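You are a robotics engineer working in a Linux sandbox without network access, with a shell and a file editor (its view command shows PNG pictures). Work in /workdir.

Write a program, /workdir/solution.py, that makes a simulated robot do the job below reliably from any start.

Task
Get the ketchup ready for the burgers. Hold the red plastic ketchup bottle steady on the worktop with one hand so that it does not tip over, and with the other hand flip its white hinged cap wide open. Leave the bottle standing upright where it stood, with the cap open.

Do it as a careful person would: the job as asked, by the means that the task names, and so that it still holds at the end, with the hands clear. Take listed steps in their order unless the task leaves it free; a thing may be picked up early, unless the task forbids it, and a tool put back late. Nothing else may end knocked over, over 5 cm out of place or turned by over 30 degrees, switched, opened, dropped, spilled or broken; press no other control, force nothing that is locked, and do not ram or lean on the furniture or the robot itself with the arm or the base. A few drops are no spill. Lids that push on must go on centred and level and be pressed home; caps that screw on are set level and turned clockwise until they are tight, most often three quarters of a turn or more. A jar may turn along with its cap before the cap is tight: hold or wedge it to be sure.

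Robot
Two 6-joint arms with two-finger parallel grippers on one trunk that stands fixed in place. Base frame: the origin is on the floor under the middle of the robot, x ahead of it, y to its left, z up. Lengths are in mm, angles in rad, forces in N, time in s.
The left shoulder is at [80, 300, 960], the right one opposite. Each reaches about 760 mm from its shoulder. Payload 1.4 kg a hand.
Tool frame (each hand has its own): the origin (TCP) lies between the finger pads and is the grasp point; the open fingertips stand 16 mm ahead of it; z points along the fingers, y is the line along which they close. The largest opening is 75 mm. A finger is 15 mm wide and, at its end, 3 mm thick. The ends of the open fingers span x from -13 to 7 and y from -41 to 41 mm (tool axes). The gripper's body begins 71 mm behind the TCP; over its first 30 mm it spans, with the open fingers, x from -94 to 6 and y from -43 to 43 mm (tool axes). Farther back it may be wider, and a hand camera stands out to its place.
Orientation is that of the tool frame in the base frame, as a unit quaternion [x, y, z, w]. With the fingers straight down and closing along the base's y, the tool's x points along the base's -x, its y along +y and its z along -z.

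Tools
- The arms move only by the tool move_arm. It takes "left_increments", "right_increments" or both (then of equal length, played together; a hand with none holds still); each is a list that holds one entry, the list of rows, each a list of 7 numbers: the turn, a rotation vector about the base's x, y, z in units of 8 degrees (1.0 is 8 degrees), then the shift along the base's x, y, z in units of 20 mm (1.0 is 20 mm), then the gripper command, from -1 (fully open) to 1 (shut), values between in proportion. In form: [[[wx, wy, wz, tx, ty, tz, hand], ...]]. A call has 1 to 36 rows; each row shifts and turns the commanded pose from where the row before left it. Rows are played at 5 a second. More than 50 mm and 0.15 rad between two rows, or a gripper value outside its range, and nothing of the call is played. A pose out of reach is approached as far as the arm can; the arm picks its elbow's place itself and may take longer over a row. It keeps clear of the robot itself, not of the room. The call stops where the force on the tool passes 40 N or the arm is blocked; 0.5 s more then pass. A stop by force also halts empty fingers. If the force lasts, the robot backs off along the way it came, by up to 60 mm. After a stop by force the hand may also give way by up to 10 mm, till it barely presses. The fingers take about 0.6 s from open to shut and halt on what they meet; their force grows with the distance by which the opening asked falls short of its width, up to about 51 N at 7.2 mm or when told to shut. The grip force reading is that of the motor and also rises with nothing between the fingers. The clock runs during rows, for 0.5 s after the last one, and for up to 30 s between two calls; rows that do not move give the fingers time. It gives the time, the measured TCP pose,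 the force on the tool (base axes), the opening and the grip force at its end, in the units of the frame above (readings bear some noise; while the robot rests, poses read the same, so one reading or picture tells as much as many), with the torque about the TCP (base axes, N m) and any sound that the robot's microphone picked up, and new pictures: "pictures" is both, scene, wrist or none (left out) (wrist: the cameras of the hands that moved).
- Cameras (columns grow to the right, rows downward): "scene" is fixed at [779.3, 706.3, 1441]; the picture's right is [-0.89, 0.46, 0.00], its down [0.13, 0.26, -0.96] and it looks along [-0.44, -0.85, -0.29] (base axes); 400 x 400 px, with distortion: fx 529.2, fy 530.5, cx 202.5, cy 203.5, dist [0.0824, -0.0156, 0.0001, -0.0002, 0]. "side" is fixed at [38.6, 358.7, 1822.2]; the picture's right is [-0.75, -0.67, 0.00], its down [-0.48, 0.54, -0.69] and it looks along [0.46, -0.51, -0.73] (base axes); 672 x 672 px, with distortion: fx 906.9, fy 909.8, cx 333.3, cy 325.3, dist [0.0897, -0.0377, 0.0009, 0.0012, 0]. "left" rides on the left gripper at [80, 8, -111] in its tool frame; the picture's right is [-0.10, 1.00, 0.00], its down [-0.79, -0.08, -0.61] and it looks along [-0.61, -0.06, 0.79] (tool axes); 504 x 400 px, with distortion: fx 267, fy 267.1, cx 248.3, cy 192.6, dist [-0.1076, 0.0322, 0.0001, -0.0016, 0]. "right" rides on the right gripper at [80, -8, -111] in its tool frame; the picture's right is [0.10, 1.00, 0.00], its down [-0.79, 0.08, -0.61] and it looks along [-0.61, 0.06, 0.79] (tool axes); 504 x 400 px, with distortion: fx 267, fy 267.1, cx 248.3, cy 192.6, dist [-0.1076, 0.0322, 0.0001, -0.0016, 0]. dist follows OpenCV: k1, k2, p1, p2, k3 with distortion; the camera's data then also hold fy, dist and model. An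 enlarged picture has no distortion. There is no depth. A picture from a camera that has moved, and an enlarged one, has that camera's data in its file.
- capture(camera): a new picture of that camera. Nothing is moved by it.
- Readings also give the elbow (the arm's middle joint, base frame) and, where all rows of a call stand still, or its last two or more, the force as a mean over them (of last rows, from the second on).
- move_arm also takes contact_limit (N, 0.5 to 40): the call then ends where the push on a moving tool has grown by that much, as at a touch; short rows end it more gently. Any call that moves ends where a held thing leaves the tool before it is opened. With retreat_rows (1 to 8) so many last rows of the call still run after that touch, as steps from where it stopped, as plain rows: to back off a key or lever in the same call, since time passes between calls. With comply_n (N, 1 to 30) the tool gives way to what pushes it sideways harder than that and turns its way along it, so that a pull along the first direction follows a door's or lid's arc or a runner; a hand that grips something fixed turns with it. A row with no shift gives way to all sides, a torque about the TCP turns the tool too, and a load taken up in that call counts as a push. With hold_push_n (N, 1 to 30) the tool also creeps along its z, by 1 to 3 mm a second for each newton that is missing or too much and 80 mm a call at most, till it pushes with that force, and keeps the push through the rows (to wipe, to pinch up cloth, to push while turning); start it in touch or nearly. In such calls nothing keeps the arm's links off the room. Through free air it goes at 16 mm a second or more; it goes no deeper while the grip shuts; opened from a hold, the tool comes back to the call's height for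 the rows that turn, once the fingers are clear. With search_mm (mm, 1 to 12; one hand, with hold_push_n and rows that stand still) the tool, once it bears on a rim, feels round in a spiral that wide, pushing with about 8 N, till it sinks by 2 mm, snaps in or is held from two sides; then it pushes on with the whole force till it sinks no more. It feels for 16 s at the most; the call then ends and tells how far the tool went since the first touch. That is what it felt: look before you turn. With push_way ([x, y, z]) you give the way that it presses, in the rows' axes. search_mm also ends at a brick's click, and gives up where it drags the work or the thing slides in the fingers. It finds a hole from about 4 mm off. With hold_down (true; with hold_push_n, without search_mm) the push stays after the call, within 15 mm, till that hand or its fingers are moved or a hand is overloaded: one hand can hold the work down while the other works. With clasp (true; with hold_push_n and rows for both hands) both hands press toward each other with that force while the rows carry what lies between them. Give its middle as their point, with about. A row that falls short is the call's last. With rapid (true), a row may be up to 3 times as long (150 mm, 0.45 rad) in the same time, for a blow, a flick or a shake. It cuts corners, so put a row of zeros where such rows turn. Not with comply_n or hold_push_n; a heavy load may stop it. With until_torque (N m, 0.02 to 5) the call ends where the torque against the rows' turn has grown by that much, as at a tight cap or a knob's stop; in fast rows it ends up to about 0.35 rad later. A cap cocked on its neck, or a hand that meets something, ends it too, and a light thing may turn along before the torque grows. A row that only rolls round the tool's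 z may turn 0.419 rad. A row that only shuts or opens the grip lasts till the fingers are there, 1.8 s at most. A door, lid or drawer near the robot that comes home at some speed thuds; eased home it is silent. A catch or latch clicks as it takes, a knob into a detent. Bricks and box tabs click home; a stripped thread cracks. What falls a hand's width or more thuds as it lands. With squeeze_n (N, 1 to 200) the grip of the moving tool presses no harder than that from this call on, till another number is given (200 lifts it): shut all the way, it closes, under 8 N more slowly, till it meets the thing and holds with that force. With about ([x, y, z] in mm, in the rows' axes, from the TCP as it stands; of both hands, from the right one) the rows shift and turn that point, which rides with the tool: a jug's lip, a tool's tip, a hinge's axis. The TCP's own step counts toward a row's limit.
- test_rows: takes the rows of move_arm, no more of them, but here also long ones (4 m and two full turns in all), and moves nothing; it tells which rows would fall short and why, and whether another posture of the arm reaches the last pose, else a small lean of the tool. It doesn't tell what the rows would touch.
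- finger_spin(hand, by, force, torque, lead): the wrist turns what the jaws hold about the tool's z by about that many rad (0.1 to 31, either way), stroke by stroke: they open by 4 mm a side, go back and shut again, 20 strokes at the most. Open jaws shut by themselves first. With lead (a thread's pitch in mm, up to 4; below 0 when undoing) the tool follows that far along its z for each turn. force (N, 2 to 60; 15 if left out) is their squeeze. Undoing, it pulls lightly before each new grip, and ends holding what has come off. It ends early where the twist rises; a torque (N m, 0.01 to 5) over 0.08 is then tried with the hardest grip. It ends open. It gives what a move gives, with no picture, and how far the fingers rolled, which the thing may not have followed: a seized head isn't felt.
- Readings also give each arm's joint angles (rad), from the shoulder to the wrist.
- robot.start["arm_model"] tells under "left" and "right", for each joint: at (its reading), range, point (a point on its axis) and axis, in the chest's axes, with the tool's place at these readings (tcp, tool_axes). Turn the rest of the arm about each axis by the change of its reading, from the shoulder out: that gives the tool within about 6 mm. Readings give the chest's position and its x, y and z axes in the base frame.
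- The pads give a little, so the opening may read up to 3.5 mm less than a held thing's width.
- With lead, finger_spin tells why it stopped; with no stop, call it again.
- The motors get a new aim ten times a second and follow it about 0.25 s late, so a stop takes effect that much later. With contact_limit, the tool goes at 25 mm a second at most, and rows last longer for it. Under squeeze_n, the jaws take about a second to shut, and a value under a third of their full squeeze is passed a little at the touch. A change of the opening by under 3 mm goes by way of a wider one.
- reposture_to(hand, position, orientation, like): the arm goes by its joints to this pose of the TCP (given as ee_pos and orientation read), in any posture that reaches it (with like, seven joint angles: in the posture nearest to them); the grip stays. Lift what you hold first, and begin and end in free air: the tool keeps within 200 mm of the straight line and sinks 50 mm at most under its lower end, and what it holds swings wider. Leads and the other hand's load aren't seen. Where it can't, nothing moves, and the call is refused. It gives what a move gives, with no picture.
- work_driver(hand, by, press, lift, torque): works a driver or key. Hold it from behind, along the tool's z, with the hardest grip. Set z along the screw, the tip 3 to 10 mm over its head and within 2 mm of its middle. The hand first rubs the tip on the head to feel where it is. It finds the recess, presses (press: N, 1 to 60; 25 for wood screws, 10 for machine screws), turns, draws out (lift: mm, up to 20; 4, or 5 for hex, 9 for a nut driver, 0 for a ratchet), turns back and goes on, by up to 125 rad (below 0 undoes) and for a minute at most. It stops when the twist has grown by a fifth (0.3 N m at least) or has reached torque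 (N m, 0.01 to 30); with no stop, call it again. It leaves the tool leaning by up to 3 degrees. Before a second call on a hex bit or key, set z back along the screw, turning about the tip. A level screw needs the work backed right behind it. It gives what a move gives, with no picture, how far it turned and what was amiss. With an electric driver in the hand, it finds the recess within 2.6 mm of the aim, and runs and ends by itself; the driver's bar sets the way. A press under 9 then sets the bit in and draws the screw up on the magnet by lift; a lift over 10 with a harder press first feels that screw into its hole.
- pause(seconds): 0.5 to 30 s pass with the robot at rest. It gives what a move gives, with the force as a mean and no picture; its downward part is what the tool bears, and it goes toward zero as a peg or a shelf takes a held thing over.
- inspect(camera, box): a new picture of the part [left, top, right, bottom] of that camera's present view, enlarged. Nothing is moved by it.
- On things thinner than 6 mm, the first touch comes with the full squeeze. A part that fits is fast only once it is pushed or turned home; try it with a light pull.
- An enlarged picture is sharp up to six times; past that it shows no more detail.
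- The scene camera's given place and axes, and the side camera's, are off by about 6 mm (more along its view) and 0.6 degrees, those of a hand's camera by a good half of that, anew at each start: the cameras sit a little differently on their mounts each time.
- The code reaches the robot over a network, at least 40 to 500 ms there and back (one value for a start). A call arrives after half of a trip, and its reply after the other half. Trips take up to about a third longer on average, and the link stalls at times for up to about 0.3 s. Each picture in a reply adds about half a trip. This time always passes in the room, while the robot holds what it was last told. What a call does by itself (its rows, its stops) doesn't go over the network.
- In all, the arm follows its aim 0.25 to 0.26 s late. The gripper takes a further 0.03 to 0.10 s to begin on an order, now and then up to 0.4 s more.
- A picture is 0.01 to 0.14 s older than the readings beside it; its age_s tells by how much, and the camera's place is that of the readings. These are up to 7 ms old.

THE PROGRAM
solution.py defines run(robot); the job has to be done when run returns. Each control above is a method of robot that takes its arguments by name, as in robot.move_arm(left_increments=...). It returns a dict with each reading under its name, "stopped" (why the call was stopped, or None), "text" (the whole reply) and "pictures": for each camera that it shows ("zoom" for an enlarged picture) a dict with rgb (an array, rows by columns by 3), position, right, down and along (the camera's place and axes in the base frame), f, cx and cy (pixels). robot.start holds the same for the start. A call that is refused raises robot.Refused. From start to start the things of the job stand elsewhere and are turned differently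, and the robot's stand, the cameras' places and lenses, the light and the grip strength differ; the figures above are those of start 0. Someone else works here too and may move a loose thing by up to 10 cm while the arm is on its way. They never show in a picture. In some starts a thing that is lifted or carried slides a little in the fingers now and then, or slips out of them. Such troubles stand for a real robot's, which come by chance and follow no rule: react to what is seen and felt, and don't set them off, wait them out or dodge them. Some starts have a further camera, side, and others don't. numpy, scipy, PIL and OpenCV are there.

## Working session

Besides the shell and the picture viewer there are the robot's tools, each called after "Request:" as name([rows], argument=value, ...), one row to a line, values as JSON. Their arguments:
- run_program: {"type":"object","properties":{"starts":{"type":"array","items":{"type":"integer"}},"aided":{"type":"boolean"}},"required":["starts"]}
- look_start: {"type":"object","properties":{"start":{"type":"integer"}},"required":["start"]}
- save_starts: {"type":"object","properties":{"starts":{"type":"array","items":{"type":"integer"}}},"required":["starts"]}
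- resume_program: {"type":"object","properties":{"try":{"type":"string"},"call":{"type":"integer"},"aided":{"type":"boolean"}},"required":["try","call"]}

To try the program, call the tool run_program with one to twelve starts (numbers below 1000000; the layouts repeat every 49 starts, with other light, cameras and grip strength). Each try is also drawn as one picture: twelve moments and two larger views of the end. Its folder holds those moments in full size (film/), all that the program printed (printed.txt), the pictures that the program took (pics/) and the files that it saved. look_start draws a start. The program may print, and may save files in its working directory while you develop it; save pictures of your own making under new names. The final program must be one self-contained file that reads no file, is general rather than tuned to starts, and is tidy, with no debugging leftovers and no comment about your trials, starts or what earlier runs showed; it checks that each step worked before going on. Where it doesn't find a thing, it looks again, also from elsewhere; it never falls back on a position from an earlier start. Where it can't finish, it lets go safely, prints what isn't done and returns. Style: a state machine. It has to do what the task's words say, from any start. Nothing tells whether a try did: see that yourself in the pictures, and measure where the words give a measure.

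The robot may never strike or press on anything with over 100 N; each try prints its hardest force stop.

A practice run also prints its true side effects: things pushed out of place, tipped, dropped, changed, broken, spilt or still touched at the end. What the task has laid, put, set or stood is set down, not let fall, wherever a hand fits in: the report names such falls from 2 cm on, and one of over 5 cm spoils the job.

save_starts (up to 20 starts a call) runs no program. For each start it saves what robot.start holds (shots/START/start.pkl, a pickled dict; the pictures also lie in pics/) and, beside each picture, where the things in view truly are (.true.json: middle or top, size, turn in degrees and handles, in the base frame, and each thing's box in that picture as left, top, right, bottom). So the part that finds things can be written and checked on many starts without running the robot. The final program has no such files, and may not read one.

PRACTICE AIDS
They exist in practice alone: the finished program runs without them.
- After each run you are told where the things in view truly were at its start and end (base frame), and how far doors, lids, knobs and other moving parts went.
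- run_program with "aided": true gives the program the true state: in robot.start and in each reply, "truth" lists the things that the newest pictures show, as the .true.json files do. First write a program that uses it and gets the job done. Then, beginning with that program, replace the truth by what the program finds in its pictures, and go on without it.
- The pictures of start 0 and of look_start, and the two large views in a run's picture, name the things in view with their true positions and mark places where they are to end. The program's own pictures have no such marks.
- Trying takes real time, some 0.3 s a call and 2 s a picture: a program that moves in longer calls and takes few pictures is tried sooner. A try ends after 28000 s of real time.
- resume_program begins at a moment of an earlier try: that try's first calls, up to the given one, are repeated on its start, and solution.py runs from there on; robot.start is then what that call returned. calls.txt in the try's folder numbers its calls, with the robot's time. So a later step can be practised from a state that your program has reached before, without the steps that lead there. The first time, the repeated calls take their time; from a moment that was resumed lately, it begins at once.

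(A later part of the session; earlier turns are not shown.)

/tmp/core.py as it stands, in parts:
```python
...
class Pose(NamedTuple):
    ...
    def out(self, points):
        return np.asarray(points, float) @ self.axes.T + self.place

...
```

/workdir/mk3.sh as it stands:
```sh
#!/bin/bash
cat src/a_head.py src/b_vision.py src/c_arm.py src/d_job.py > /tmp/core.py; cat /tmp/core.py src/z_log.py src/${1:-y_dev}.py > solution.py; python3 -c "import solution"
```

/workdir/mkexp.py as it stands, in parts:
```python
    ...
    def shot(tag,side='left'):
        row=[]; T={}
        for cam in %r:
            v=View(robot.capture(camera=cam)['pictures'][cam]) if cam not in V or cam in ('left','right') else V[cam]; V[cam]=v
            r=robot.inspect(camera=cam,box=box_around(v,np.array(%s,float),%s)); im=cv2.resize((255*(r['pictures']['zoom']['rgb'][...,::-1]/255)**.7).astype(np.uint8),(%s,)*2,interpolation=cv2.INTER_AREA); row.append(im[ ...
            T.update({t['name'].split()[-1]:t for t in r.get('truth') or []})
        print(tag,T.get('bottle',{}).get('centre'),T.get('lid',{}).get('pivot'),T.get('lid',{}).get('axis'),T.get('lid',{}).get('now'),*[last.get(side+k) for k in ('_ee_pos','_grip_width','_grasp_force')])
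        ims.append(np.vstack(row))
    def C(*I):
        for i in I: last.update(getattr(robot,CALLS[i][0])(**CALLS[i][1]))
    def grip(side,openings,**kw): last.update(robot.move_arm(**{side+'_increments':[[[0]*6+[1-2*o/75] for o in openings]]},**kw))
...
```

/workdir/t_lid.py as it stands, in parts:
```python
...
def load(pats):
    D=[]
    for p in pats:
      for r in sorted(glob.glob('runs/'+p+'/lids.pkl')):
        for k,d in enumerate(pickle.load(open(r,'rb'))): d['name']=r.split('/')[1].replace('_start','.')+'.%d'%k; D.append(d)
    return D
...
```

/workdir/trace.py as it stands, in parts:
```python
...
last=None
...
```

```bash
cd /workdir && cat trace.py; cat src/z_log.py; sed -n 55,125p runs/055_start4031/calls.txt | cut -c1-110
```

```text
import sys,pickle,glob; sys.path.insert(0,'/tmp')
from core import *
np.set_printoptions(suppress=True,precision=0,linewidth=200)
L=pickle.load(open(f'runs/{sys.argv[1]}/out.pkl','rb')); side=sys.argv[2] if len(sys.argv)>2 else None
lo,hi=(int(sys.argv[3]),int(sys.argv[4])) if len(sys.argv)>3 else (0,999)
I=lambda v:str([int(round(float(x))) for x in v]).replace(' ','')
last=None
for i,(n,kw,r) in enumerate(L):
    if not lo<=i<=hi: continue
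    T={t['name'].split()[-1]:t for t in r.get('truth') or []}
    if 'lid' in T and 'bottle' in T:
        s=(T['bottle']['centre'],T['lid']['pivot'],int(heading_of(T['lid']['axis'])+180),round(T['lid']['axis'][2],2),T['lid']['now'],T['bottle'].get('top_z'))
        if last is None or np.abs(np.subtract(s[0],last[0])).max()>2 or abs(s[4]-last[4])>3: print(i,'   truth',*s); last=s
    for sd in ('left','right'):
        if sd+'_increments' in kw and side in (sd,'both'):
            rows=np.array(kw[sd+'_increments'][0]); R=Rotation.from_quat(r[sd+'_orientation'])
            print(i,sd[0],len(rows),I(rows[:,:3].sum(0)*8),I(rows[:,3:6].sum(0)*20),'->',I(r[sd+'_ee_pos']),I(R.as_euler('ZYZ',degrees=True)-[0,90,0]),'w%.0f'%r[sd+'_grip_width'],'F',I(r[sd+'_contact_force']),(r['stopped'] or '')[:40])

# ---- development harness
import pickle
np.set_printoptions(suppress=True,precision=1,linewidth=200)
class Logged:
    def __init__(s,robot): s._r=robot; s.start=robot.start; s.Refused=robot.Refused; s.log=[('start',{},robot.start)]; s.T={}; s.last={}; s.T0={}; s.note(robot.start)
    def note(s,r):
        s.last.update({k:v for k,v in r.items() if k!='pictures'})
        for t in r.get('truth') or []: s.T[t['name'].split()[-1]]=t; s.T0.setdefault(t['name'].split()[-1],t)
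    def __getattr__(s,n):
        def f(**kw):
            r=getattr(s._r,n)(**kw); s.log.append((n,kw,r)); s.note(r)
            if r.get('stopped') and 'held thing' not in r['stopped']: print(' F!' if 'force on the tool' in r['stopped'] else r['stopped'][:90],end=' ')
            return r
        return f
    def save(s): pickle.dump(s.log,open('out.pkl','wb'))
def I(v): return str([int(round(float(x))) for x in v]).replace(' ','')
55 67.6 s move_arm
56 67.8 s capture
57 68.2 s inspect
58 69.4 s move_arm
59 70.3 s move_arm
60 71.2 s move_arm
61 72.3 s move_arm
62 73.7 s move_arm
63 75.3 s move_arm
64 76.2 s move_arm
65 77.8 s move_arm
66 78.8 s move_arm
67 79.0 s capture
68 79.4 s inspect
69 81.4 s move_arm
70 82.6 s move_arm
71 83.7 s move_arm
72 85.6 s move_arm
73 86.7 s move_arm
74 88.0 s move_arm
75 89.2 s move_arm
76 90.3 s move_arm
77 91.7 s move_arm
78 93.0 s move_arm
79 93.9 s move_arm
80 95.7 s move_arm
81 96.7 s move_arm
82 96.9 s capture
83 97.2 s inspect
84 99.0 s move_arm
85 99.9 s move_arm
86 100.2 s capture
87 100.5 s inspect
88 102.3 s move_arm
89 103.4 s move_arm
90 104.3 s move_arm
91 106.3 s move_arm
92 107.5 s move_arm
93 108.4 s move_arm
94 110.1 s move_arm
95 111.1 s move_arm
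96 112.6 s move_arm
97 113.5 s move_arm
98 113.7 s capture
99 114.1 s inspect
100 116.2 s move_arm
101 117.1 s move_arm
102 117.3 s capture
103 117.6 s inspect
104 119.0 s move_arm
105 119.9 s move_arm
106 120.9 s move_arm
107 122.0 s move_arm
108 123.3 s move_arm
109 124.8 s move_arm
110 125.8 s move_arm
111 127.3 s move_arm
112 128.3 s move_arm
113 128.5 s capture
114 128.9 s inspect
115 130.7 s move_arm
116 131.7 s move_arm
117 132.0 s capture
118 132.3 s inspect
119 133.8 s move_arm
120 135.6 s move_arm
121 136.6 s move_arm
122 137.5 s move_arm
123 139.2 s move_arm
124 140.3 s move_arm
125 141.2 s move_arm
```

```bash
cd /workdir && ./mk3.sh y_dev; python3 trace.py 055_start4031 left 40 100
```

```text
42 l 3 [0,0,0] [9,-43,-5] -> [596,-19,1075] [-78,13,0] w62 F [-11,4,-3] 
43 l 1 [0,-1,0] [0,-2,5] -> [598,-21,1079] [-77,12,1] w62 F [-3,1,0] 
44 l 1 [0,0,0] [-1,1,2] -> [597,-21,1079] [-77,12,1] w62 F [5,0,0] 
45 l 5 [0,0,0] [0,0,45] -> [584,-2,1061] [-79,21,-10] w35 F [-4,10,-3] 
46 l 1 [0,0,0] [0,0,15] -> [596,-22,1110] [-77,13,0] w62 F [-1,2,-1] 
47 l 1 [0,0,0] [0,0,0] -> [596,-22,1110] [-77,13,0] w62 F [-1,2,0] 
48 l 5 [0,0,0] [-14,62,0] -> [585,38,1110] [-77,13,0] w62 F [-3,-1,-3] 
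50 l 2 [-1,-1,-1] [-2,2,15] -> [582,39,1129] [-77,12,2] w74 F [-12,1,-6] 
51 l 1 [0,1,0] [1,1,-5] -> [582,40,1127] [-77,12,2] w74 F [4,-2,2] 
54 l 5 [0,1,0] [6,-57,-38] -> [585,-13,1100] [-77,12,2] w74 F [1,0,3] 
55 l 1 [1,1,0] [3,-4,-10] -> [590,-16,1085] [-77,13,1] w74 F [-13,4,-5] 
58 l 2 [0,-1,0] [-18,-14,5] -> [576,-31,1076] [-77,13,0] w74 F [2,0,0] 
59 l 1 [0,-1,0] [-4,1,14] -> [575,-30,1094] [-77,12,2] w75 F [4,-1,0] 
60 l 1 [0,1,-1] [-3,0,-5] -> [574,-30,1098] [-76,12,3] w75 F [-6,2,-2] 
61 l 2 [0,0,0] [-5,1,28] -> [566,-29,1122] [-77,13,2] w74 F [-5,2,-4] 
62 l 3 [0,0,0] [-23,5,21] -> [543,-26,1141] [-78,12,2] w74 F [7,-1,2] 
63 l 4 [0,0,0] [-11,50,0] -> [531,21,1140] [-77,13,1] w74 F [6,-3,3] 
65 l 4 [0,0,0] [47,13,-10] -> [571,35,1138] [-77,13,1] w74 F [-8,0,-3] 
66 l 1 [0,0,0] [7,-1,-7] -> [577,34,1129] [-77,13,1] w74 F [-1,0,0] 
69 l 5 [0,-1,0] [5,-47,-2] -> [583,-11,1128] [-78,12,1] w74 F [-4,2,-2] 
70 l 2 [0,0,1] [-13,-11,-3] -> [575,-23,1107] [-77,13,0] w74 F [12,-3,2] 
71 l 2 [0,-1,0] [-5,1,18] -> [572,-22,1130] [-77,12,2] w74 F [2,0,-1] 
72 l 3 [0,1,0] [-21,4,-2] -> [554,-16,1142] [-76,12,3] w74 F [5,-1,3] 
73 l 2 [0,2,-1] [-3,-2,-14] -> [547,-19,1129] [-78,13,1] w74 F [-7,2,-3] 
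74 l 3 [0,0,0] [-28,7,0] -> [518,-12,1118] [-78,14,0] w74 F [11,-3,3] 
75 l 2 [-1,-2,1] [0,1,11] -> [518,-12,1127] [-78,13,0] w74 F [6,-2,1] 
76 l 2 [0,-1,0] [-17,4,-5] -> [501,-9,1126] [-77,12,1] w74 F [9,-2,3] 
77 l 3 [0,0,0] [34,1,40] -> [531,-9,1172] [-77,12,2] w74 F [-12,4,-7] 
78 l 3 [0,0,0] [-9,40,0] -> [528,30,1170] [-77,12,2] w74 F [10,-2,6] 
80 l 5 [0,1,-1] [48,13,-41] -> [570,44,1132] [-77,13,1] w74 F [-12,2,-6] 
81 l 1 [0,0,0] [5,-1,-4] -> [576,43,1129] [-77,13,1] w74 F [-8,0,-4] 
84 l 4 [0,0,0] [6,-26,-44] -> [582,20,1091] [-78,12,2] w62 F [0,0,2] 
85 l 1 [0,1,1] [1,-3,-7] -> [583,17,1084] [-77,13,1] w62 F [-2,2,1] 
88 l 4 [0,0,0] [7,-47,0] -> [588,-31,1078] [-78,13,0] w62 F [-14,6,-5] 
89 l 1 [0,-1,0] [2,1,6] -> [592,-31,1084] [-77,12,1] w62 F [7,-1,3] 
90 l 1 [0,0,0] [-1,2,0] -> [592,-30,1084] [-77,12,1] w62 F [-1,0,-1] 
91 l 5 [0,0,0] [0,0,45] -> [592,-36,1116] [-78,9,6] w26 F [-1,1,0] stopped in row 4 (left hand): the held t
92 l 1 [0,0,0] [0,0,15] -> [589,-34,1135] [-78,9,6] w62 F [9,-3,3] 
93 l 1 [0,0,0] [0,0,0] -> [589,-34,1135] [-78,9,6] w62 F [1,-1,2] 
94 l 5 [0,0,0] [-14,64,0] -> [578,28,1123] [-78,9,4] w62 F [7,-1,3] 
96 l 1 [2,4,1] [-1,3,5] -> [573,32,1140] [-78,12,2] w74 F [5,0,4] 
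97 l 1 [0,1,1] [5,0,-12] -> [576,32,1131] [-77,12,2] w74 F [6,-2,4] 
100 l 5 [0,1,0] [16,-55,-43] -> [594,-21,1082] [-77,13,0] w74 F [-13,5,-4] 
```

```bash
cd /workdir && python3 trace.py 055_start4031 right 0 100 | tail -14; python3 - <<'E'
import pickle
L=pickle.load(open('runs/055_start4031/out.pkl','rb')); print(L[0][2]['pictures'].keys())
E
python3 mkexp.py 055_start4031 "[597,-21,1040]" scene 110 330 <<'E'
shot('start','right')
grip('right',[0,0],squeeze_n=40); shot('hard','right')
C(84,85,88,89,90,91,92,93); shot('pinch1')
E
```

```text
24 r 1 [-1,1,0] [-1,0,-5] -> [583,-28,1028] [16,-1,5] w75 F [-6,-3,0] 
26 r 1 [0,0,0] [-4,0,0] -> [582,-29,1028] [15,-1,5] w75 F [3,2,1] 
27 r 1 [0,0,0] [-3,1,1] -> [579,-28,1023] [15,-1,5] w75 F [4,2,1] 
28 r 1 [0,-1,0] [0,0,5] -> [579,-28,1024] [15,-1,5] w75 F [3,1,-3] 
29 r 1 [0,-1,0] [0,0,5] -> [578,-28,1029] [15,-2,5] w75 F [4,2,-3] 
30 r 1 [0,0,0] [0,0,0] -> [579,-30,1029] [14,-1,5] w44 F [-2,0,0] 
31 r 15 [0,0,70] [8,-7,0] -> [598,-47,1029] [81,-3,6] w41 F [-6,-2,0] 
32 r 3 [2,-6,0] [-11,12,0] -> [594,-43,1029] [81,-5,1] w41 F [11,-4,0] 
33 r 1 [0,0,0] [0,0,0] -> [594,-43,1029] [80,-5,1] w41 F [9,-4,0] 
34 r 2 [0,0,0] [-8,8,0] -> [591,-40,1030] [80,-5,0] w41 F [8,-4,0] 
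49 r 2 [0,0,-1] [6,-6,0] -> [580,-31,1029] [82,-5,1] w40 F [1,-2,-1] 
64 r 1 [0,1,-1] [5,-3,-1] -> [582,-32,1030] [82,-5,0] w40 F [-6,-3,-1] 
79 r 1 [0,-1,-1] [5,-3,2] -> [583,-33,1028] [82,-5,1] w39 F [-3,-3,-2] 
95 r 1 [0,-1,0] [2,3,4] -> [585,-37,1025] [81,-5,2] w39 F [-8,-3,0] 
dict_keys(['scene', 'right', 'left', 'side'])
```

Request:
resume_program(try="055_start4031", call=83, aided=true)

```text
start 4031: the program ran to its end; ended at 110 s after 13 calls; force stops 0; side effects: ketchup is still touched; picture: runs/061_start4031/film.png
truly, at the start (base frame, mm): tomato ketchup bottle middle [586.0, -27.0, 1008.0], turned 14.0 degrees; tomato ketchup bottle flip lid middle [586.0, -27.0, 1110.0], turned to -0.0 degrees (shut 0.0, open 150.0); kitchen roll middle [578.0, -417.0, 1025.0], turned -60.0 degrees; dish brush middle [550.0, -625.0, 930.0], turned -78.0 degrees; bun top middle [831.0, 282.0, 931.0]; serving platter middle [832.0, 225.0, 920.0], turned -90.0 degrees
truly, at the end (base frame, mm): tomato ketchup bottle middle [586.0, -30.0, 1007.0]; tomato ketchup bottle flip lid middle [588.0, -25.0, 1108.0], turned to 0.2 degrees (shut 0.0, open 150.0); bun top middle [831.0, 169.0, 931.0]; serving platter middle [832.0, 225.0, 920.0], turned -90.0 degrees; kitchen roll middle [578.0, -417.0, 1025.0], turned -60.0 degrees; bun top middle [831.0, 282.0, 931.0]; mayonnaise tub middle [978.0, -197.0, 946.0], turned -90.0 degrees
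truly, parts that move: tomato ketchup bottle flip lid turns from 0 (shut) to 150 (open) degrees: -0 at the start, -0 to 43.1 on the way, 0.2 at the end
start [583.0, -28.0, 1009.0] [563.0, -18.0, 1105.0] [-0.18, -0.98, 0.06] 0.4 None None None
hard [584.0, -29.0, 1008.0] [564.0, -20.0, 1105.0] [-0.18, -0.98, 0.06] 0.2 [583.5, -33.8, 1026.2] 35.7 32.1
pinch1 [586.0, -30.0, 1007.0] [568.0, -21.0, 1105.0] [-0.2, -0.98, 0.06] 0.2 [593.1, -29.8, 1116.9] 62.4 0.2
```

```bash
cd /workdir && python3 mkexp.py 055_start4031 "[586,-27,1070]" scene,side 70 300 <<'E'
shot('start','right')
grip('right',[56,56,62,75,75]); robot.pause(seconds=2); shot('free','right')
grip('right',[0],squeeze_n=25); shot('held','right')
C(84,85,88,89,90); shot('on')
grip('left',[26,26,26],squeeze_n=200); shot('pinched')
last.update(robot.move_arm(left_increments=[[[0,0,0,0,0,.75,1-52/75]]*3])); shot('up')
C(92,93); shot('pinch1')
E
```

```text
(no output)
```

Request:
resume_program(try="055_start4031", call=83, aided=true)

```text
start 4031: the program ran to its end; ended at 122 s after 28 calls; force stops 1, the hardest at 40 N; side effects: ketchup is still touched; picture: runs/062_start4031/film.png
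truly, at the start (base frame, mm): tomato ketchup bottle middle [586.0, -27.0, 1008.0], turned 14.0 degrees; tomato ketchup bottle flip lid middle [586.0, -27.0, 1110.0], turned to -0.0 degrees (shut 0.0, open 150.0); kitchen roll middle [578.0, -417.0, 1025.0], turned -60.0 degrees; dish brush middle [550.0, -625.0, 930.0], turned -78.0 degrees; bun top middle [831.0, 282.0, 931.0]; serving platter middle [832.0, 225.0, 920.0], turned -90.0 degrees
truly, at the end (base frame, mm): tomato ketchup bottle middle [577.0, -34.0, 1010.0]; tomato ketchup bottle flip lid middle [564.0, -43.0, 1116.0], turned to 18.3 degrees (shut 0.0, open 150.0); bun top middle [831.0, 169.0, 931.0]; kitchen roll middle [578.0, -417.0, 1025.0], turned -60.0 degrees; serving platter middle [832.0, 225.0, 920.0], turned -90.0 degrees; bun top middle [831.0, 282.0, 931.0]; mayonnaise tub middle [978.0, -197.0, 946.0], turned -90.0 degrees
truly, parts that move: tomato ketchup bottle flip lid turns from 0 (shut) to 150 (open) degrees: -0 at the start, -0 to 147.9 on the way, 18.3 at the end
start [583.0, -28.0, 1008.0] [563.0, -18.0, 1105.0] [-0.19, -0.98, 0.06] 0.4 None None None
free [584.0, -34.0, 1008.0] [565.0, -31.0, 1105.0] [-0.18, -0.98, 0.0] 0.7 [582.1, -28.5, 1032.8] 74.9 0.1
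held [582.0, -35.0, 1007.0] [560.0, -31.0, 1104.0] [-0.17, -0.98, 0.0] 0.4 [583.3, -28.6, 1033.3] 40.2 15.9
on [581.0, -35.0, 1008.0] [558.0, -31.0, 1104.0] [-0.19, -0.98, -0.01] 0.4 [591.6, -28.7, 1083.6] 62.4 0.0
pinched [571.0, -58.0, 1010.0] [533.0, -67.0, 1101.0] [-0.08, -0.99, -0.13] 147.9 [580.7, -34.7, 1085.6] 36.0 56.0
up [579.0, -33.0, 1008.0] [551.0, -36.0, 1104.0] [-0.18, -0.98, -0.08] 132.3 [581.3, -47.9, 1092.9] 29.3 1.0
pinch1 [577.0, -34.0, 1010.0] [548.0, -38.0, 1104.0] [-0.17, -0.98, -0.1] 18.3 [582.7, -48.0, 1090.5] 62.0 0.0
```

View /workdir/runs/062_start4031/m.png

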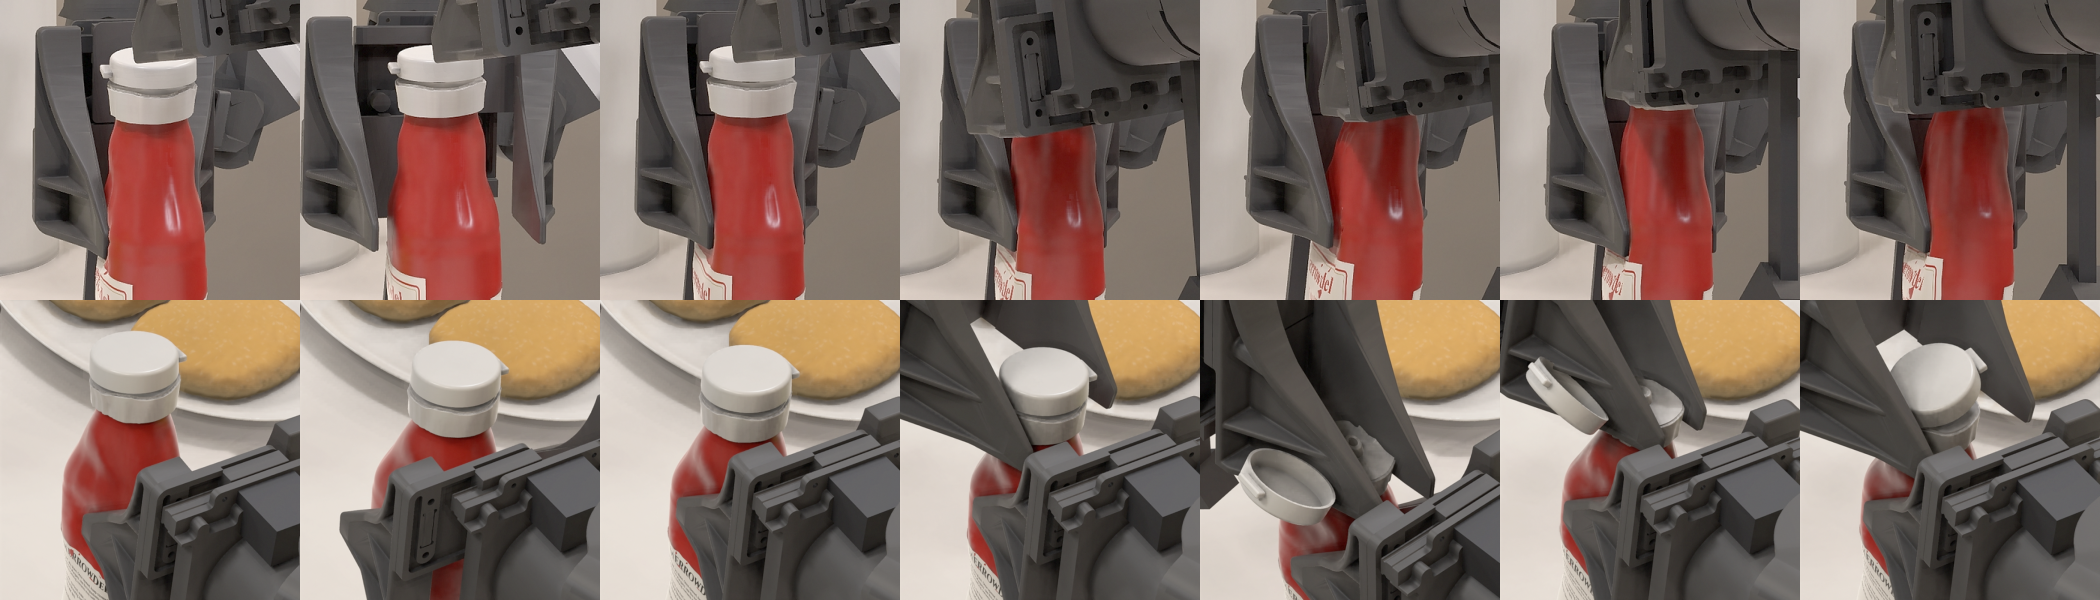

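```bash
cd /workdir && python3 trace.py 055_start4031 left 114 190 | grep -n "\[0,0,45\]\|w62" | cut -c1-60 | head -40; python3 mkexp.py 055_start4031 "[586,-27,1070]" side 70 200 <<'E'
grip('right',[56,56,62,75,75]); shot('free','right')
grip('right',[0],squeeze_n=25); shot('held','right')
C(115,116,119,120,121,122); shot('on')
C(123); shot('up')
C(124,125); shot('pinch1')
E
```

```text
4:120 l 5 [0,0,0] [0,0,45] -> [592,-42,1117] [-77,11,4] w26 
5:121 l 1 [0,0,0] [0,0,15] -> [594,-43,1118] [-78,12,3] w62 
6:122 l 1 [0,0,0] [0,0,0] -> [594,-43,1114] [-78,12,2] w62 F
7:123 l 5 [0,0,0] [-14,65,0] -> [582,22,1120] [-77,11,3] w62
19:143 l 4 [0,0,0] [7,-21,-48] -> [591,-1,1088] [-77,12,2] w
20:144 l 1 [0,1,0] [-2,-4,-3] -> [590,-5,1082] [-77,13,1] w6
21:147 l 3 [0,0,0] [5,-42,8] -> [596,-48,1092] [-77,13,1] w6
22:148 l 1 [0,0,0] [0,1,-2] -> [595,-47,1086] [-78,13,1] w62
23:149 l 1 [0,-1,0] [0,0,4] -> [596,-48,1083] [-77,13,1] w62
24:150 l 5 [0,0,0] [0,0,45] -> [599,-50,1113] [-76,12,3] w27
41:175 l 4 [0,0,0] [4,-15,-50] -> [592,2,1079] [-78,13,1] w6
42:176 l 1 [0,0,1] [-3,-1,6] -> [591,0,1079] [-78,13,1] w62 
43:179 l 3 [0,0,0] [3,-43,10] -> [590,-41,1101] [-77,12,2] w
44:180 l 1 [0,1,0] [4,-3,-12] -> [594,-44,1089] [-77,13,1] w
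45:181 l 5 [0,0,0] [0,0,45] -> [591,-58,1118] [-79,9,7] w26 
46:182 l 1 [0,0,0] [0,0,15] -> [589,-57,1134] [-79,9,6] w62 
47:183 l 1 [0,0,0] [0,0,0] -> [592,-58,1124] [-79,10,5] w62 
48:184 l 6 [0,0,0] [-17,74,0] -> [576,15,1124] [-78,9,6] w62
```

Request:
resume_program(try="055_start4031", call=114, aided=true)

```text
start 4031: the program ran to its end; ended at 149 s after 17 calls; force stops 1, the hardest at 40 N; side effects: ketchup is still touched; picture: runs/063_start4031/film.png
truly, at the start (base frame, mm): tomato ketchup bottle middle [586.0, -27.0, 1008.0], turned 14.0 degrees; tomato ketchup bottle flip lid middle [586.0, -27.0, 1110.0], turned to -0.0 degrees (shut 0.0, open 150.0); kitchen roll middle [578.0, -417.0, 1025.0], turned -60.0 degrees; dish brush middle [550.0, -625.0, 930.0], turned -78.0 degrees; bun top middle [831.0, 282.0, 931.0]; serving platter middle [832.0, 225.0, 920.0], turned -90.0 degrees
truly, at the end (base frame, mm): tomato ketchup bottle middle [586.0, -33.0, 1007.0]; tomato ketchup bottle flip lid middle [588.0, -31.0, 1108.0], turned to 0.5 degrees (shut 0.0, open 150.0); bun top middle [831.0, 169.0, 931.0]; kitchen roll middle [578.0, -417.0, 1025.0], turned -60.0 degrees; serving platter middle [832.0, 225.0, 920.0], turned -90.0 degrees; bun top middle [831.0, 282.0, 931.0]; mayonnaise tub middle [978.0, -197.0, 946.0], turned -90.0 degrees
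truly, parts that move: tomato ketchup bottle flip lid turns from 0 (shut) to 150 (open) degrees: -0 at the start, -0 to 0.8 on the way, 0.5 at the end
free [585.0, -34.0, 1008.0] [566.0, -30.0, 1105.0] [-0.18, -0.98, 0.0] 0.3 [586.5, -39.6, 1024.8] 75.2 0.0
held [585.0, -33.0, 1007.0] [567.0, -29.0, 1105.0] [-0.17, -0.98, 0.01] 0.4 [586.5, -38.2, 1023.9] 38.2 20.5
on [587.0, -33.0, 1007.0] [570.0, -28.0, 1105.0] [-0.17, -0.99, 0.02] 0.3 [598.6, -39.1, 1113.4] 61.2 0.1
up [587.0, -33.0, 1007.0] [570.0, -28.0, 1105.0] [-0.17, -0.99, 0.02] 0.4 [589.4, 26.1, 1102.1] 61.2 0.1
pinch1 [586.0, -33.0, 1007.0] [568.0, -28.0, 1105.0] [-0.17, -0.99, 0.02] 0.5 [586.8, 27.2, 1123.9] 74.5 0.1
```

```bash
cd /workdir && ls shots | head -3; ls shots/0 shots/0/pics 2>/dev/null; python3 -c "
import json,glob
f=glob.glob('shots/*/pics/*scene*.true.json')[0]
d=json.load(open(f))
for t in (d if isinstance(d,list) else d.get('things',d)):
    if 'ketch' in str(t): print(t)
"; ls runs | awk -F_ '{print $1}' | uniq -c | tr '\n' ' '; ls runs/036*
```

```text
0
1
10
shots/0:
pics
start.pkl

shots/0/pics:
000_left.json
000_left.png
000_left.true.json
000_right.json
000_right.png
000_right.true.json
000_scene.json
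000_scene.png
000_scene.true.json
000_side.json
000_side.png
000_side.true.json
{'name': 'tomato ketchup bottle', 'centre': [463.0, -44.0, 1008.0], 'size': [82.0, 52.0, 195.0], 'yaw': -18.0, 'tilt': 0, 'foot_top_z': [910.0, 1105.0], 'box': [112, 261, 162, 375]}
{'name': 'tomato ketchup bottle flip lid', 'centre': [463.0, -44.0, 1110.0], 'handles': [[456.0, -65.0, 1107.0]], 'moves': 'turns', 'axis': [-0.95, 0.31, 0.0], 'pivot': [469.0, -25.0, 1107.0], 'now': -0.0, 'shut_open': [0.0, 150.0], 'box': [124, 251, 148, 264]}
      3 004       1 005       1 006       1 007       1 008       1 009       1 010       1 011       1 012       1 013       2 014       8 015       2 016       1 017       1 018       4 020       1 021       4 022       4 023       1 024       6 025       6 026       8 027       8 028       8 029       1 030       1 031       8 032      12 033      12 034       6 035       8 036       4 037       8 038       2 039       6 040      12 041       8 042      10 043      10 044       8 045       6 046      10 047       8 048      10 049      12 050      10 051       1 052       1 053      10 054      12 055       1 056       1 057       1 058       1 059       1 060       1 061       1 062       1 063 runs/036_start0:
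calls.txt
film
film.png
lids.pkl
pics
printed.txt
res.pkl
solution.py

runs/036_start11:
calls.txt
film
film.png
lids.pkl
pics
printed.txt
res.pkl
solution.py

runs/036_start19:
calls.txt
film
film.png
lids.pkl
pics
printed.txt
res.pkl
solution.py

runs/036_start25:
calls.txt
film
film.png
lids.pkl
pics
printed.txt
res.pkl
solution.py

runs/036_start30:
calls.txt
film
film.png
lids.pkl
pics
printed.txt
res.pkl
solution.py

runs/036_start38:
calls.txt
film
film.png
lids.pkl
pics
printed.txt
res.pkl
solution.py

runs/036_start48:
calls.txt
film
film.png
lids.pkl
pics
printed.txt
res.pkl
solution.py

runs/036_start9:
calls.txt
film
film.png
lids.pkl
pics
printed.txt
res.pkl
solution.py
```

```bash
cd /workdir && python3 trace.py 055_start4031 left 100 112; python3 mkexp.py 055_start4031 "[590,-27,1100]" side,left 50 260 <<'E'
shot('start')
def mv(d,n=1,**kw):
    last.update(robot.move_arm(left_increments=[[[0,0,0,d[0]/20,d[1]/20,d[2]/20,-1]]*n],**kw)); print(last['left_contact_force'],last['stopped'],end=' ')
W=[-.97,.22,0]
mv([0,0,0],3,hold_push_n=5,push_way=W); shot('touch')
for k in range(6):
    mv([0,0,2],4,hold_push_n=5,push_way=W); shot('up')
E
```

```text
100 l 5 [0,1,0] [16,-55,-43] -> [594,-21,1082] [-77,13,0] w74 F [-13,5,-4] 
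101 l 1 [0,-1,0] [-2,-2,5] -> [594,-23,1085] [-77,13,1] w74 F [0,0,0] 
104 l 2 [0,0,0] [-18,-14,2] -> [582,-37,1082] [-77,12,2] w74 F [14,-5,4] 
105 l 1 [0,0,-1] [-7,1,5] -> [580,-35,1100] [-76,11,4] w75 F [10,-3,2] 
106 l 1 [1,3,-1] [-5,-1,-14] -> [578,-34,1096] [-76,12,3] w75 F [-10,5,-3] 
107 l 2 [0,0,0] [-5,1,28] -> [570,-33,1117] [-77,13,2] w75 F [-1,1,-1] 
108 l 3 [0,0,0] [-23,5,21] -> [544,-33,1122] [-79,14,-1] w75 F [7,-2,2] 
109 l 4 [0,0,0] [-11,50,0] -> [529,14,1122] [-79,14,-2] w75 F [12,-4,4] 
111 l 4 [-1,-3,1] [52,14,6] -> [576,30,1136] [-77,12,1] w75 F [7,-3,5] 
112 l 1 [0,0,0] [5,-3,-8] -> [579,28,1127] [-78,13,1] w75 F [-2,1,-1] 
```

Request:
resume_program(try="055_start4031", call=106, aided=true)

```text
start 4031: the program ran to its end; ended at 140 s after 32 calls; force stops 0; side effects: ketchup is still touched; picture: runs/064_start4031/film.png
truly, at the start (base frame, mm): tomato ketchup bottle middle [586.0, -27.0, 1008.0], turned 14.0 degrees; tomato ketchup bottle flip lid middle [586.0, -27.0, 1110.0], turned to -0.0 degrees (shut 0.0, open 150.0); kitchen roll middle [578.0, -417.0, 1025.0], turned -60.0 degrees; dish brush middle [550.0, -625.0, 930.0], turned -78.0 degrees; bun top middle [831.0, 282.0, 931.0]; serving platter middle [832.0, 225.0, 920.0], turned -90.0 degrees
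truly, at the end (base frame, mm): tomato ketchup bottle middle [585.0, -31.0, 1008.0]; tomato ketchup bottle flip lid middle [586.0, -29.0, 1109.0], turned to 0.4 degrees (shut 0.0, open 150.0); bun top middle [831.0, 169.0, 931.0]; kitchen roll middle [578.0, -417.0, 1025.0], turned -60.0 degrees; serving platter middle [832.0, 225.0, 920.0], turned -90.0 degrees; bun top middle [831.0, 282.0, 931.0]; mayonnaise tub middle [978.0, -197.0, 946.0], turned -90.0 degrees
truly, parts that move: tomato ketchup bottle flip lid turns from 0 (shut) to 150 (open) degrees: -0 at the start, -0 to 0.5 on the way, 0.4 at the end
start [583.0, -31.0, 1008.0] [563.0, -24.0, 1105.0] [-0.18, -0.98, 0.03] 0.3 None None None
[8.6, -1.4, 4.6] None touch [583.0, -31.0, 1008.0] [562.0, -24.0, 1104.0] [-0.17, -0.98, 0.03] 0.3 [576.0, -32.7, 1102.7] 74.8 1.8
[7.0, -0.7, 3.9] None up [583.0, -31.0, 1008.0] [562.0, -24.0, 1104.0] [-0.17, -0.98, 0.03] 0.1 [570.6, -30.2, 1108.7] 74.8 1.4
[5.1, -1.7, 4.2] None up [584.0, -31.0, 1008.0] [565.0, -24.0, 1105.0] [-0.18, -0.98, 0.03] 0.2 [552.4, -35.0, 1115.6] 74.4 0.4
[5.2, -1.5, 3.3] None up [584.0, -31.0, 1008.0] [565.0, -24.0, 1105.0] [-0.17, -0.98, 0.03] 0.3 [537.2, -32.5, 1117.2] 74.4 0.1
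[2.2, -0.5, -0.8] None up [585.0, -31.0, 1008.0] [566.0, -25.0, 1105.0] [-0.17, -0.98, 0.03] 0.4 [523.2, -29.7, 1102.1] 74.4 0.1
[6.3, -2.5, 2.0] None up [585.0, -31.0, 1008.0] [566.0, -25.0, 1105.0] [-0.17, -0.98, 0.03] 0.4 [511.3, -26.3, 1112.6] 74.4 0.1
[5.2, -1.4, 2.0] None up [585.0, -31.0, 1008.0] [566.0, -25.0, 1105.0] [-0.17, -0.99, 0.03] 0.4 [499.8, -24.8, 1120.9] 74.4 0.1
```

View /workdir/runs/064_start4031/m.png

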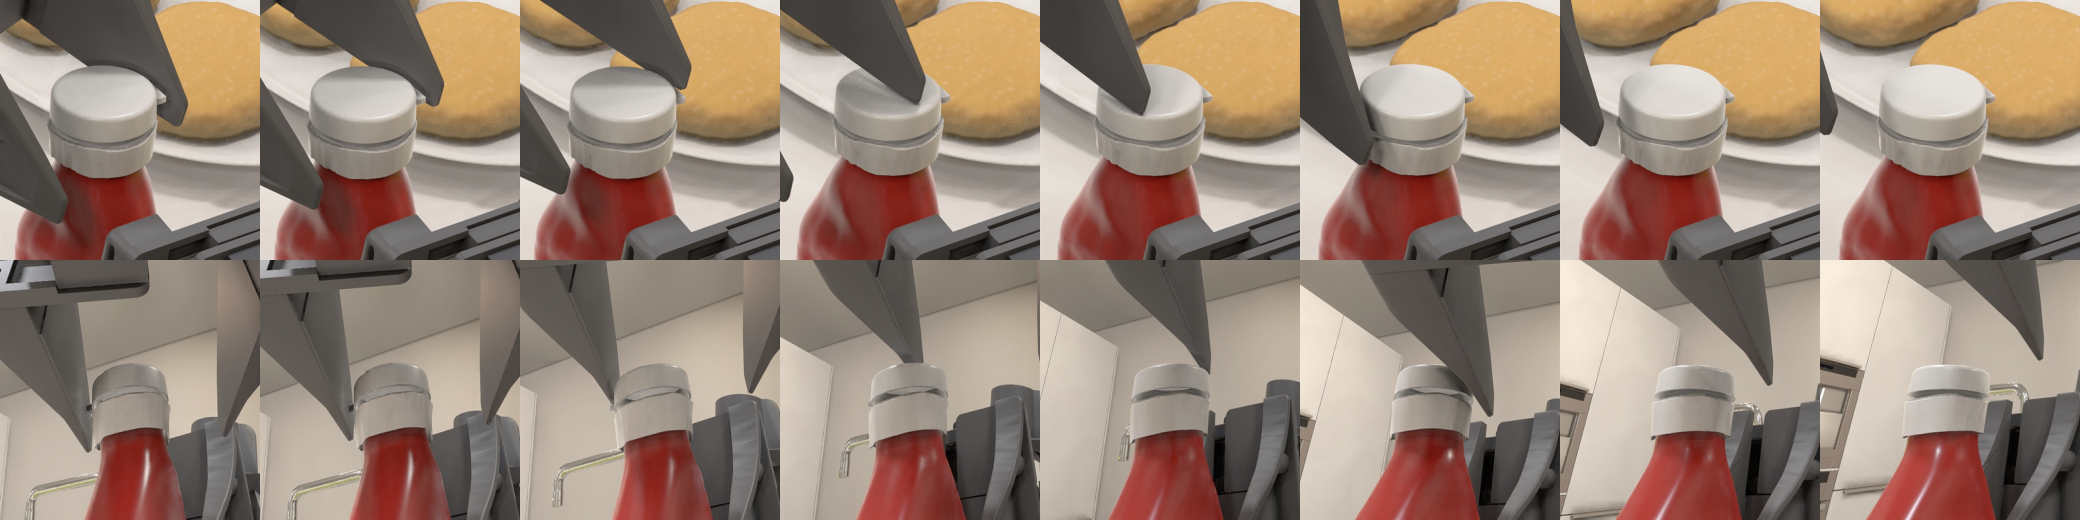

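```bash
cd /workdir && python3 mkexp.py 055_start4031 "[590,-27,1095]" side,left 45 260 <<'E'
def mv(d,n=1,**kw):
    last.update(robot.move_arm(left_increments=[[[0,0,0,d[0]/20,d[1]/20,d[2]/20,-1]]*n],**kw)); print(last['left_contact_force'],last['stopped'],end=' ')
W=[-.97,.22,0]
mv([3,1,-8],2)
for k in range(5): mv(0.7*(np.array([578,-31,1078])-last['left_ee_pos']))
shot('start')
mv([0,0,0],3,hold_push_n=4,push_way=W); shot('touch')
for k in range(6):
    mv([0,0,1.5],4,hold_push_n=4,push_way=W); shot('up')
E
```

```text
(no output)
```

Request:
resume_program(try="055_start4031", call=106, aided=true)

```text
start 4031: the program ran to its end; ended at 146 s after 38 calls; force stops 0; side effects: ketchup lid is still touched; ketchup is still touched; picture: runs/065_start4031/film.png
truly, at the start (base frame, mm): tomato ketchup bottle middle [586.0, -27.0, 1008.0], turned 14.0 degrees; tomato ketchup bottle flip lid middle [586.0, -27.0, 1110.0], turned to -0.0 degrees (shut 0.0, open 150.0); kitchen roll middle [578.0, -417.0, 1025.0], turned -60.0 degrees; dish brush middle [550.0, -625.0, 930.0], turned -78.0 degrees; bun top middle [831.0, 282.0, 931.0]; serving platter middle [832.0, 225.0, 920.0], turned -90.0 degrees
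truly, at the end (base frame, mm): tomato ketchup bottle middle [575.0, -22.0, 1010.0]; tomato ketchup bottle flip lid middle [565.0, -11.0, 1110.0], turned to 0.5 degrees (shut 0.0, open 150.0); bun top middle [831.0, 169.0, 931.0]; serving platter middle [832.0, 225.0, 920.0], turned -90.0 degrees; kitchen roll middle [578.0, -417.0, 1025.0], turned -60.0 degrees; bun top middle [831.0, 282.0, 931.0]; mayonnaise tub middle [978.0, -197.0, 946.0], turned -90.0 degrees
truly, parts that move: tomato ketchup bottle flip lid turns from 0 (shut) to 150 (open) degrees: -0 at the start, -0 to 0.7 on the way, 0.5 at the end
[1.1, 1.0, 5.1] None [-0.1, 1.7, 1.8] None [1.9, -0.2, -0.3] None [-8.0, 2.2, -3.5] None [-10.2, 4.1, -4.2] None [-7.4, 1.8, -2.1] None start [584.0, -31.0, 1008.0] [565.0, -24.0, 1105.0] [-0.18, -0.98, 0.03] 0.4 [577.2, -31.6, 1075.4] 74.4 0.3
[8.7, -3.1, 1.5] None touch [584.0, -31.0, 1008.0] [564.0, -23.0, 1105.0] [-0.18, -0.98, 0.04] 0.3 [574.6, -31.7, 1071.2] 74.5 0.7
[8.8, -3.4, 2.0] None up [582.0, -30.0, 1008.0] [561.0, -22.0, 1105.0] [-0.17, -0.98, 0.04] 0.5 [571.8, -29.9, 1071.5] 74.6 1.1
[15.7, -5.0, 1.0] None up [580.0, -28.0, 1008.0] [557.0, -20.0, 1104.0] [-0.16, -0.99, 0.05] 0.4 [567.3, -27.3, 1073.8] 74.6 1.2
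[3.2, -0.7, -3.7] None up [579.0, -26.0, 1009.0] [553.0, -17.0, 1104.0] [-0.13, -0.99, 0.06] 0.4 [563.1, -24.5, 1074.2] 74.7 1.2
[6.7, -2.1, -2.3] None up [577.0, -25.0, 1009.0] [551.0, -15.0, 1104.0] [-0.12, -0.99, 0.07] 0.5 [560.7, -22.2, 1076.2] 74.8 2.2
[7.3, -2.0, -3.4] None up [576.0, -23.0, 1009.0] [548.0, -12.0, 1104.0] [-0.12, -0.99, 0.08] 0.5 [558.0, -20.1, 1077.7] 74.8 2.5
[9.1, -2.6, -4.4] None up [575.0, -22.0, 1010.0] [545.0, -10.0, 1103.0] [-0.11, -0.99, 0.09] 0.6 [554.7, -17.5, 1080.3] 74.9 3.3
```

View /workdir/runs/065_start4031/m.png

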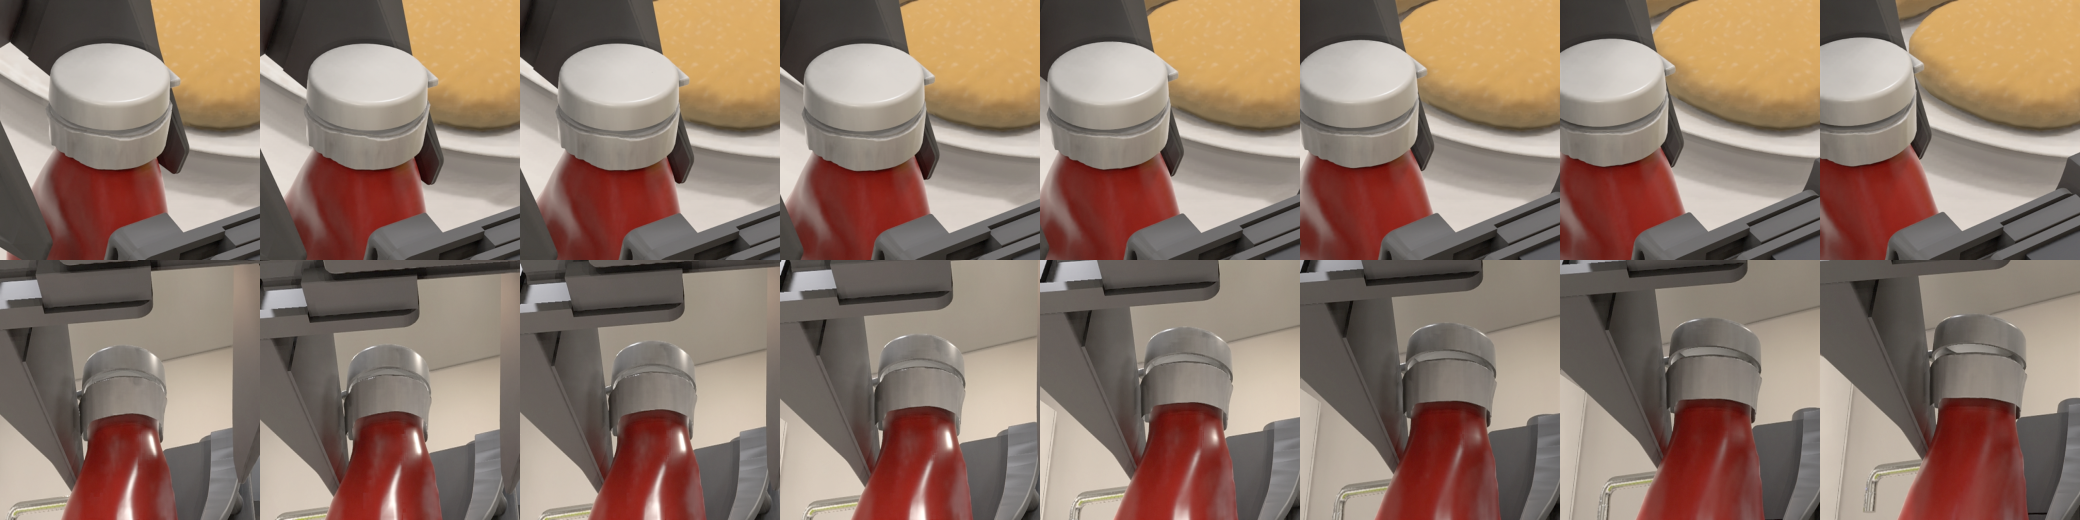

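```bash
cd /workdir && ls src dev; awk '/development harness/{f=1} f' runs/040_start*/solution.py | head -90; cat t_pinch.py
```

```text
dev:
e1.py
e2.py
e2b.py
e3.py
e4.py
e5.py
e6.py
e7.py
e8.py
e9.py
f1.py
f2.py
f3.py
g1.py
g2.py
g3.py
g4.py
g5.py
g6.py
g7.py
g8.py
g9.py
h1.py
h2.py
h3.py
lib.py
lib2.py
sig.py
solution_v1.py
src_v1
vis.py

src:
a_head.py
b_lid.py
b_vision.py
c_arm.py
d_job.py
old_d_job.py
x_1.py
x_2.py
x_3.py
x_base.py
y_dev.py
y_pb.py
y_plan.py
y_r1.py
y_r2.py
y_r3.py
y_r4.py
y_r5.py
y_r6.py
y_r7.py
y_r8.py
y_rand.py
y_rs.py
y_seq.py
y_tmp.py
y_u.py
z_log.py
# ---- development harness
import pickle
np.set_printoptions(suppress=True,precision=1,linewidth=200)
class Logged:
    def __init__(s,robot): s._r=robot; s.start=robot.start; s.Refused=robot.Refused; s.log=[('start',{},robot.start)]; s.T={}; s.last={}; s.note(robot.start); s.T0=dict(s.T)
    def note(s,r):
        s.last.update({k:v for k,v in r.items() if k!='pictures'})
        for t in r.get('truth') or []: s.T[t['name'].split()[-1]]=t
    def __getattr__(s,n):
        def f(**kw):
            r=getattr(s._r,n)(**kw); s.log.append((n,kw,r)); s.note(r)
            if r.get('stopped') and 'held thing' not in r['stopped']: print(' F!' if 'force on the tool' in r['stopped'] else r['stopped'][:90],end=' ')
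            return r
        return f
    def save(s): pickle.dump(s.log,open('out.pkl','wb'))
def I(v): return str([int(round(float(x))) for x in v]).replace(' ','')
class Dev(Job):
    def L(s,cam=None):
        s.robot.capture(camera=cam or s.opener.side); return s.robot.T['lid']['now']
    def loc(s): B=s.opener; return B.bottle.into(B.pose.place)@turned('z',B.heading)
    def hold(s):
        s.anchor=s.holder.pose; return super().hold()
    def keep(s,arm,view):
        a=s.robot.T['lid']['now']
        if view: s.data.append(dict(view=dict(rgb=view.rgb,position=view.eye,right=view.axes[0],down=view.axes[1],along=view.axes[2],f=view.focal[0],fy=view.focal[1],cx=view.centre[0],cy=view.centre[1]),bottle=tuple(arm.bottle),angle=a,heading=arm.heading))
        return a
    def standoff(s):
        B=s.opener
        if np.linalg.norm((s.holder.pose.place-s.anchor.place)[:2])>3: s.holder.play([(np.zeros(3),(s.anchor.place-s.holder.pose.place)*[.5,.5,0])]*2)
        B.settle(B.at(*BEFORE_CAP),6,2); v=B.track_neck(); s.lost=v is None; return s.keep(B,v)
    def reshut(s,a):
        B=s.opener; B.heading=s.H0; B.pitch=15; way=np.sign(level(B.heading)[1]); print(' reshut',end=' ')
        for k in range(6):
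            if a>60:
                first=25 if way>0 else -15
                B.settle(s.on_lid(a,first),2.5,3); B.grip(28,squeeze_n=15)
                B.follow([s.on_lid(a-d,first-way*d) for d in np.linspace(0,42,9)]); print(I(s.loc()),end=''); B.spread(52)
            else:
                B.opening=2; B.move(B.at(62,255)); B.move(B.at(15+way*-18,255)); B.move(B.at(15+way*8,228)); B.move(B.at(15+way*12,190),10); B.move(B.at(20,245)); B.opening=52
            s.draw_back(B,62); a=s.standoff(); print(a,end=' ')
            if a<3: break
        print(); return a<3
    def examine(s):
        B=s.opener; s.H0=B.heading; rng=np.random.default_rng(int(abs(B.pose.place[0]*1000))+SEED); fresh=True
        a=s.standoff()
        for k in range(N):
            if s.lost: print('lost'); break
            P=draw(rng); B.heading=s.H0+P['g']*(1 if B.side=='right' else -1); B.pitch=P['p']
            if B.strain(B.at(P['back'],P['z']))>.85: P['g']=0; B.heading=s.H0
            P.update(a0=a,top=s.robot.T['bottle'].get('top_z'),fresh=fresh,front=bool(level(s.H0)[1]>0)); n0=len(s.robot.log)
            B.settle(B.at(45,P['z']+2),3,2); B.track_neck(); B.settle(B.at(P['back'],P['z']),2,3); P['pre']=s.loc()
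            act(s,B,P)
            P['end']=s.loc(); s.draw_back(B,62); P['a']=a=s.standoff()
            P['stop']=sum('force' in (r.get('stopped') or '') for _,_,r in s.robot.log[n0:]); P['click']=sum('click' in r['text'] for _,_,r in s.robot.log[n0:])
            P['piv']=np.array(s.robot.T['lid']['pivot'])-s.robot.T0['lid']['pivot']; s.res.append(P)
            if a>5:
                fresh=False
                if not s.reshut(a): break
                a=s.robot.T['lid']['now']
        print([round(P['a'],1) for P in s.res]); return State.END
def run(robot):
    r=Logged(robot); j=Dev(r); j.data=[]; j.res=[]
    try: j.run()
    finally: pickle.dump(j.data,open('lids.pkl','wb')); pickle.dump(j.res,open('res.pkl','wb'))
N=6; SEED=2
def draw(rng): return dict(z=rng.uniform(174,186),back=rng.uniform(-12,0),p=rng.choice([5,20]),g=0,w=rng.choice([26,32,36]),mode=rng.choice(['r70','r140']))
def act(s,B,P):
    B.grip(46); B.opening=P['w']; dz=int(P['mode'][1:])
    B.play([(np.zeros(3),np.zeros(3)),(np.zeros(3),dz*UP)],squeeze_n=200,rapid=True)
    P['mid']=s.loc(); P['wm']=B.width; P['am']=s.L(); B.spread(52); P['ao']=s.L()
"""Hold the ketchup bottle with one hand and flip its cap wide open with the other.

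Lengths are in mm, angles in degrees, forces in N. The bottle's own frame has its origin in the
middle of the foot, x along the broad side, z up, the cap's tab toward -y and its hinge toward +y.
"""
from collections import Counter
from enum import Enum, auto
from itertools import product
from typing import NamedTuple

import cv2
import numpy as np
from scipy.interpolate import PchipInterpolator
from scipy.ndimage import map_coordinates
from scipy.spatial.transform import Rotation

UP = np.array([0.0, 0.0, 1.0])


# ---------------------------------------------------------------- geometry
import sys,pickle,glob,re; sys.path.insert(0,'/tmp')
from core import *
rows=[]
for f in sorted(glob.glob('runs/0[3-9]*/out.pkl')):
    name=f.split('/')[1].replace('_start','.')
    if name<sys.argv[1]: continue
    txt=open(f.replace('out.pkl','printed.txt')).read()
    m=re.findall(r'(left|right) (-?\d+) (-?\d+) (\d+):',txt.split('LID')[0])
    if not m: continue
    h,turn,aside,pitch=m[-1]; o='left' if h=='right' else 'right'
    L=pickle.load(open(f,'rb')); P=[]; W=[]
    for i,(n,kw,r) in enumerate(L):
        if kw.get('squeeze_n')==200:
            a=[t['now'] for n2,k2,r2 in L[i:] for t in r2.get('truth') or [] if 'lid' in t['name']]
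            P.append('%s%d/%d>%d'%('!' if 'force on' in (r['stopped'] or '') else 'h' if r['stopped'] else '',r[o+'_grip_width'],r[o+'_grasp_force'],a[0] if a else -1))
        if n=='move_arm' and r[h+'_grasp_force']>12: W.append(r[h+'_grip_width'])
    rows.append((abs(int(aside)),int(pitch),name,h[0],int(turn),'w%d-%d'%(W[0],min(W)),' '.join(P)))
for r in sorted(rows): print(*r)
```

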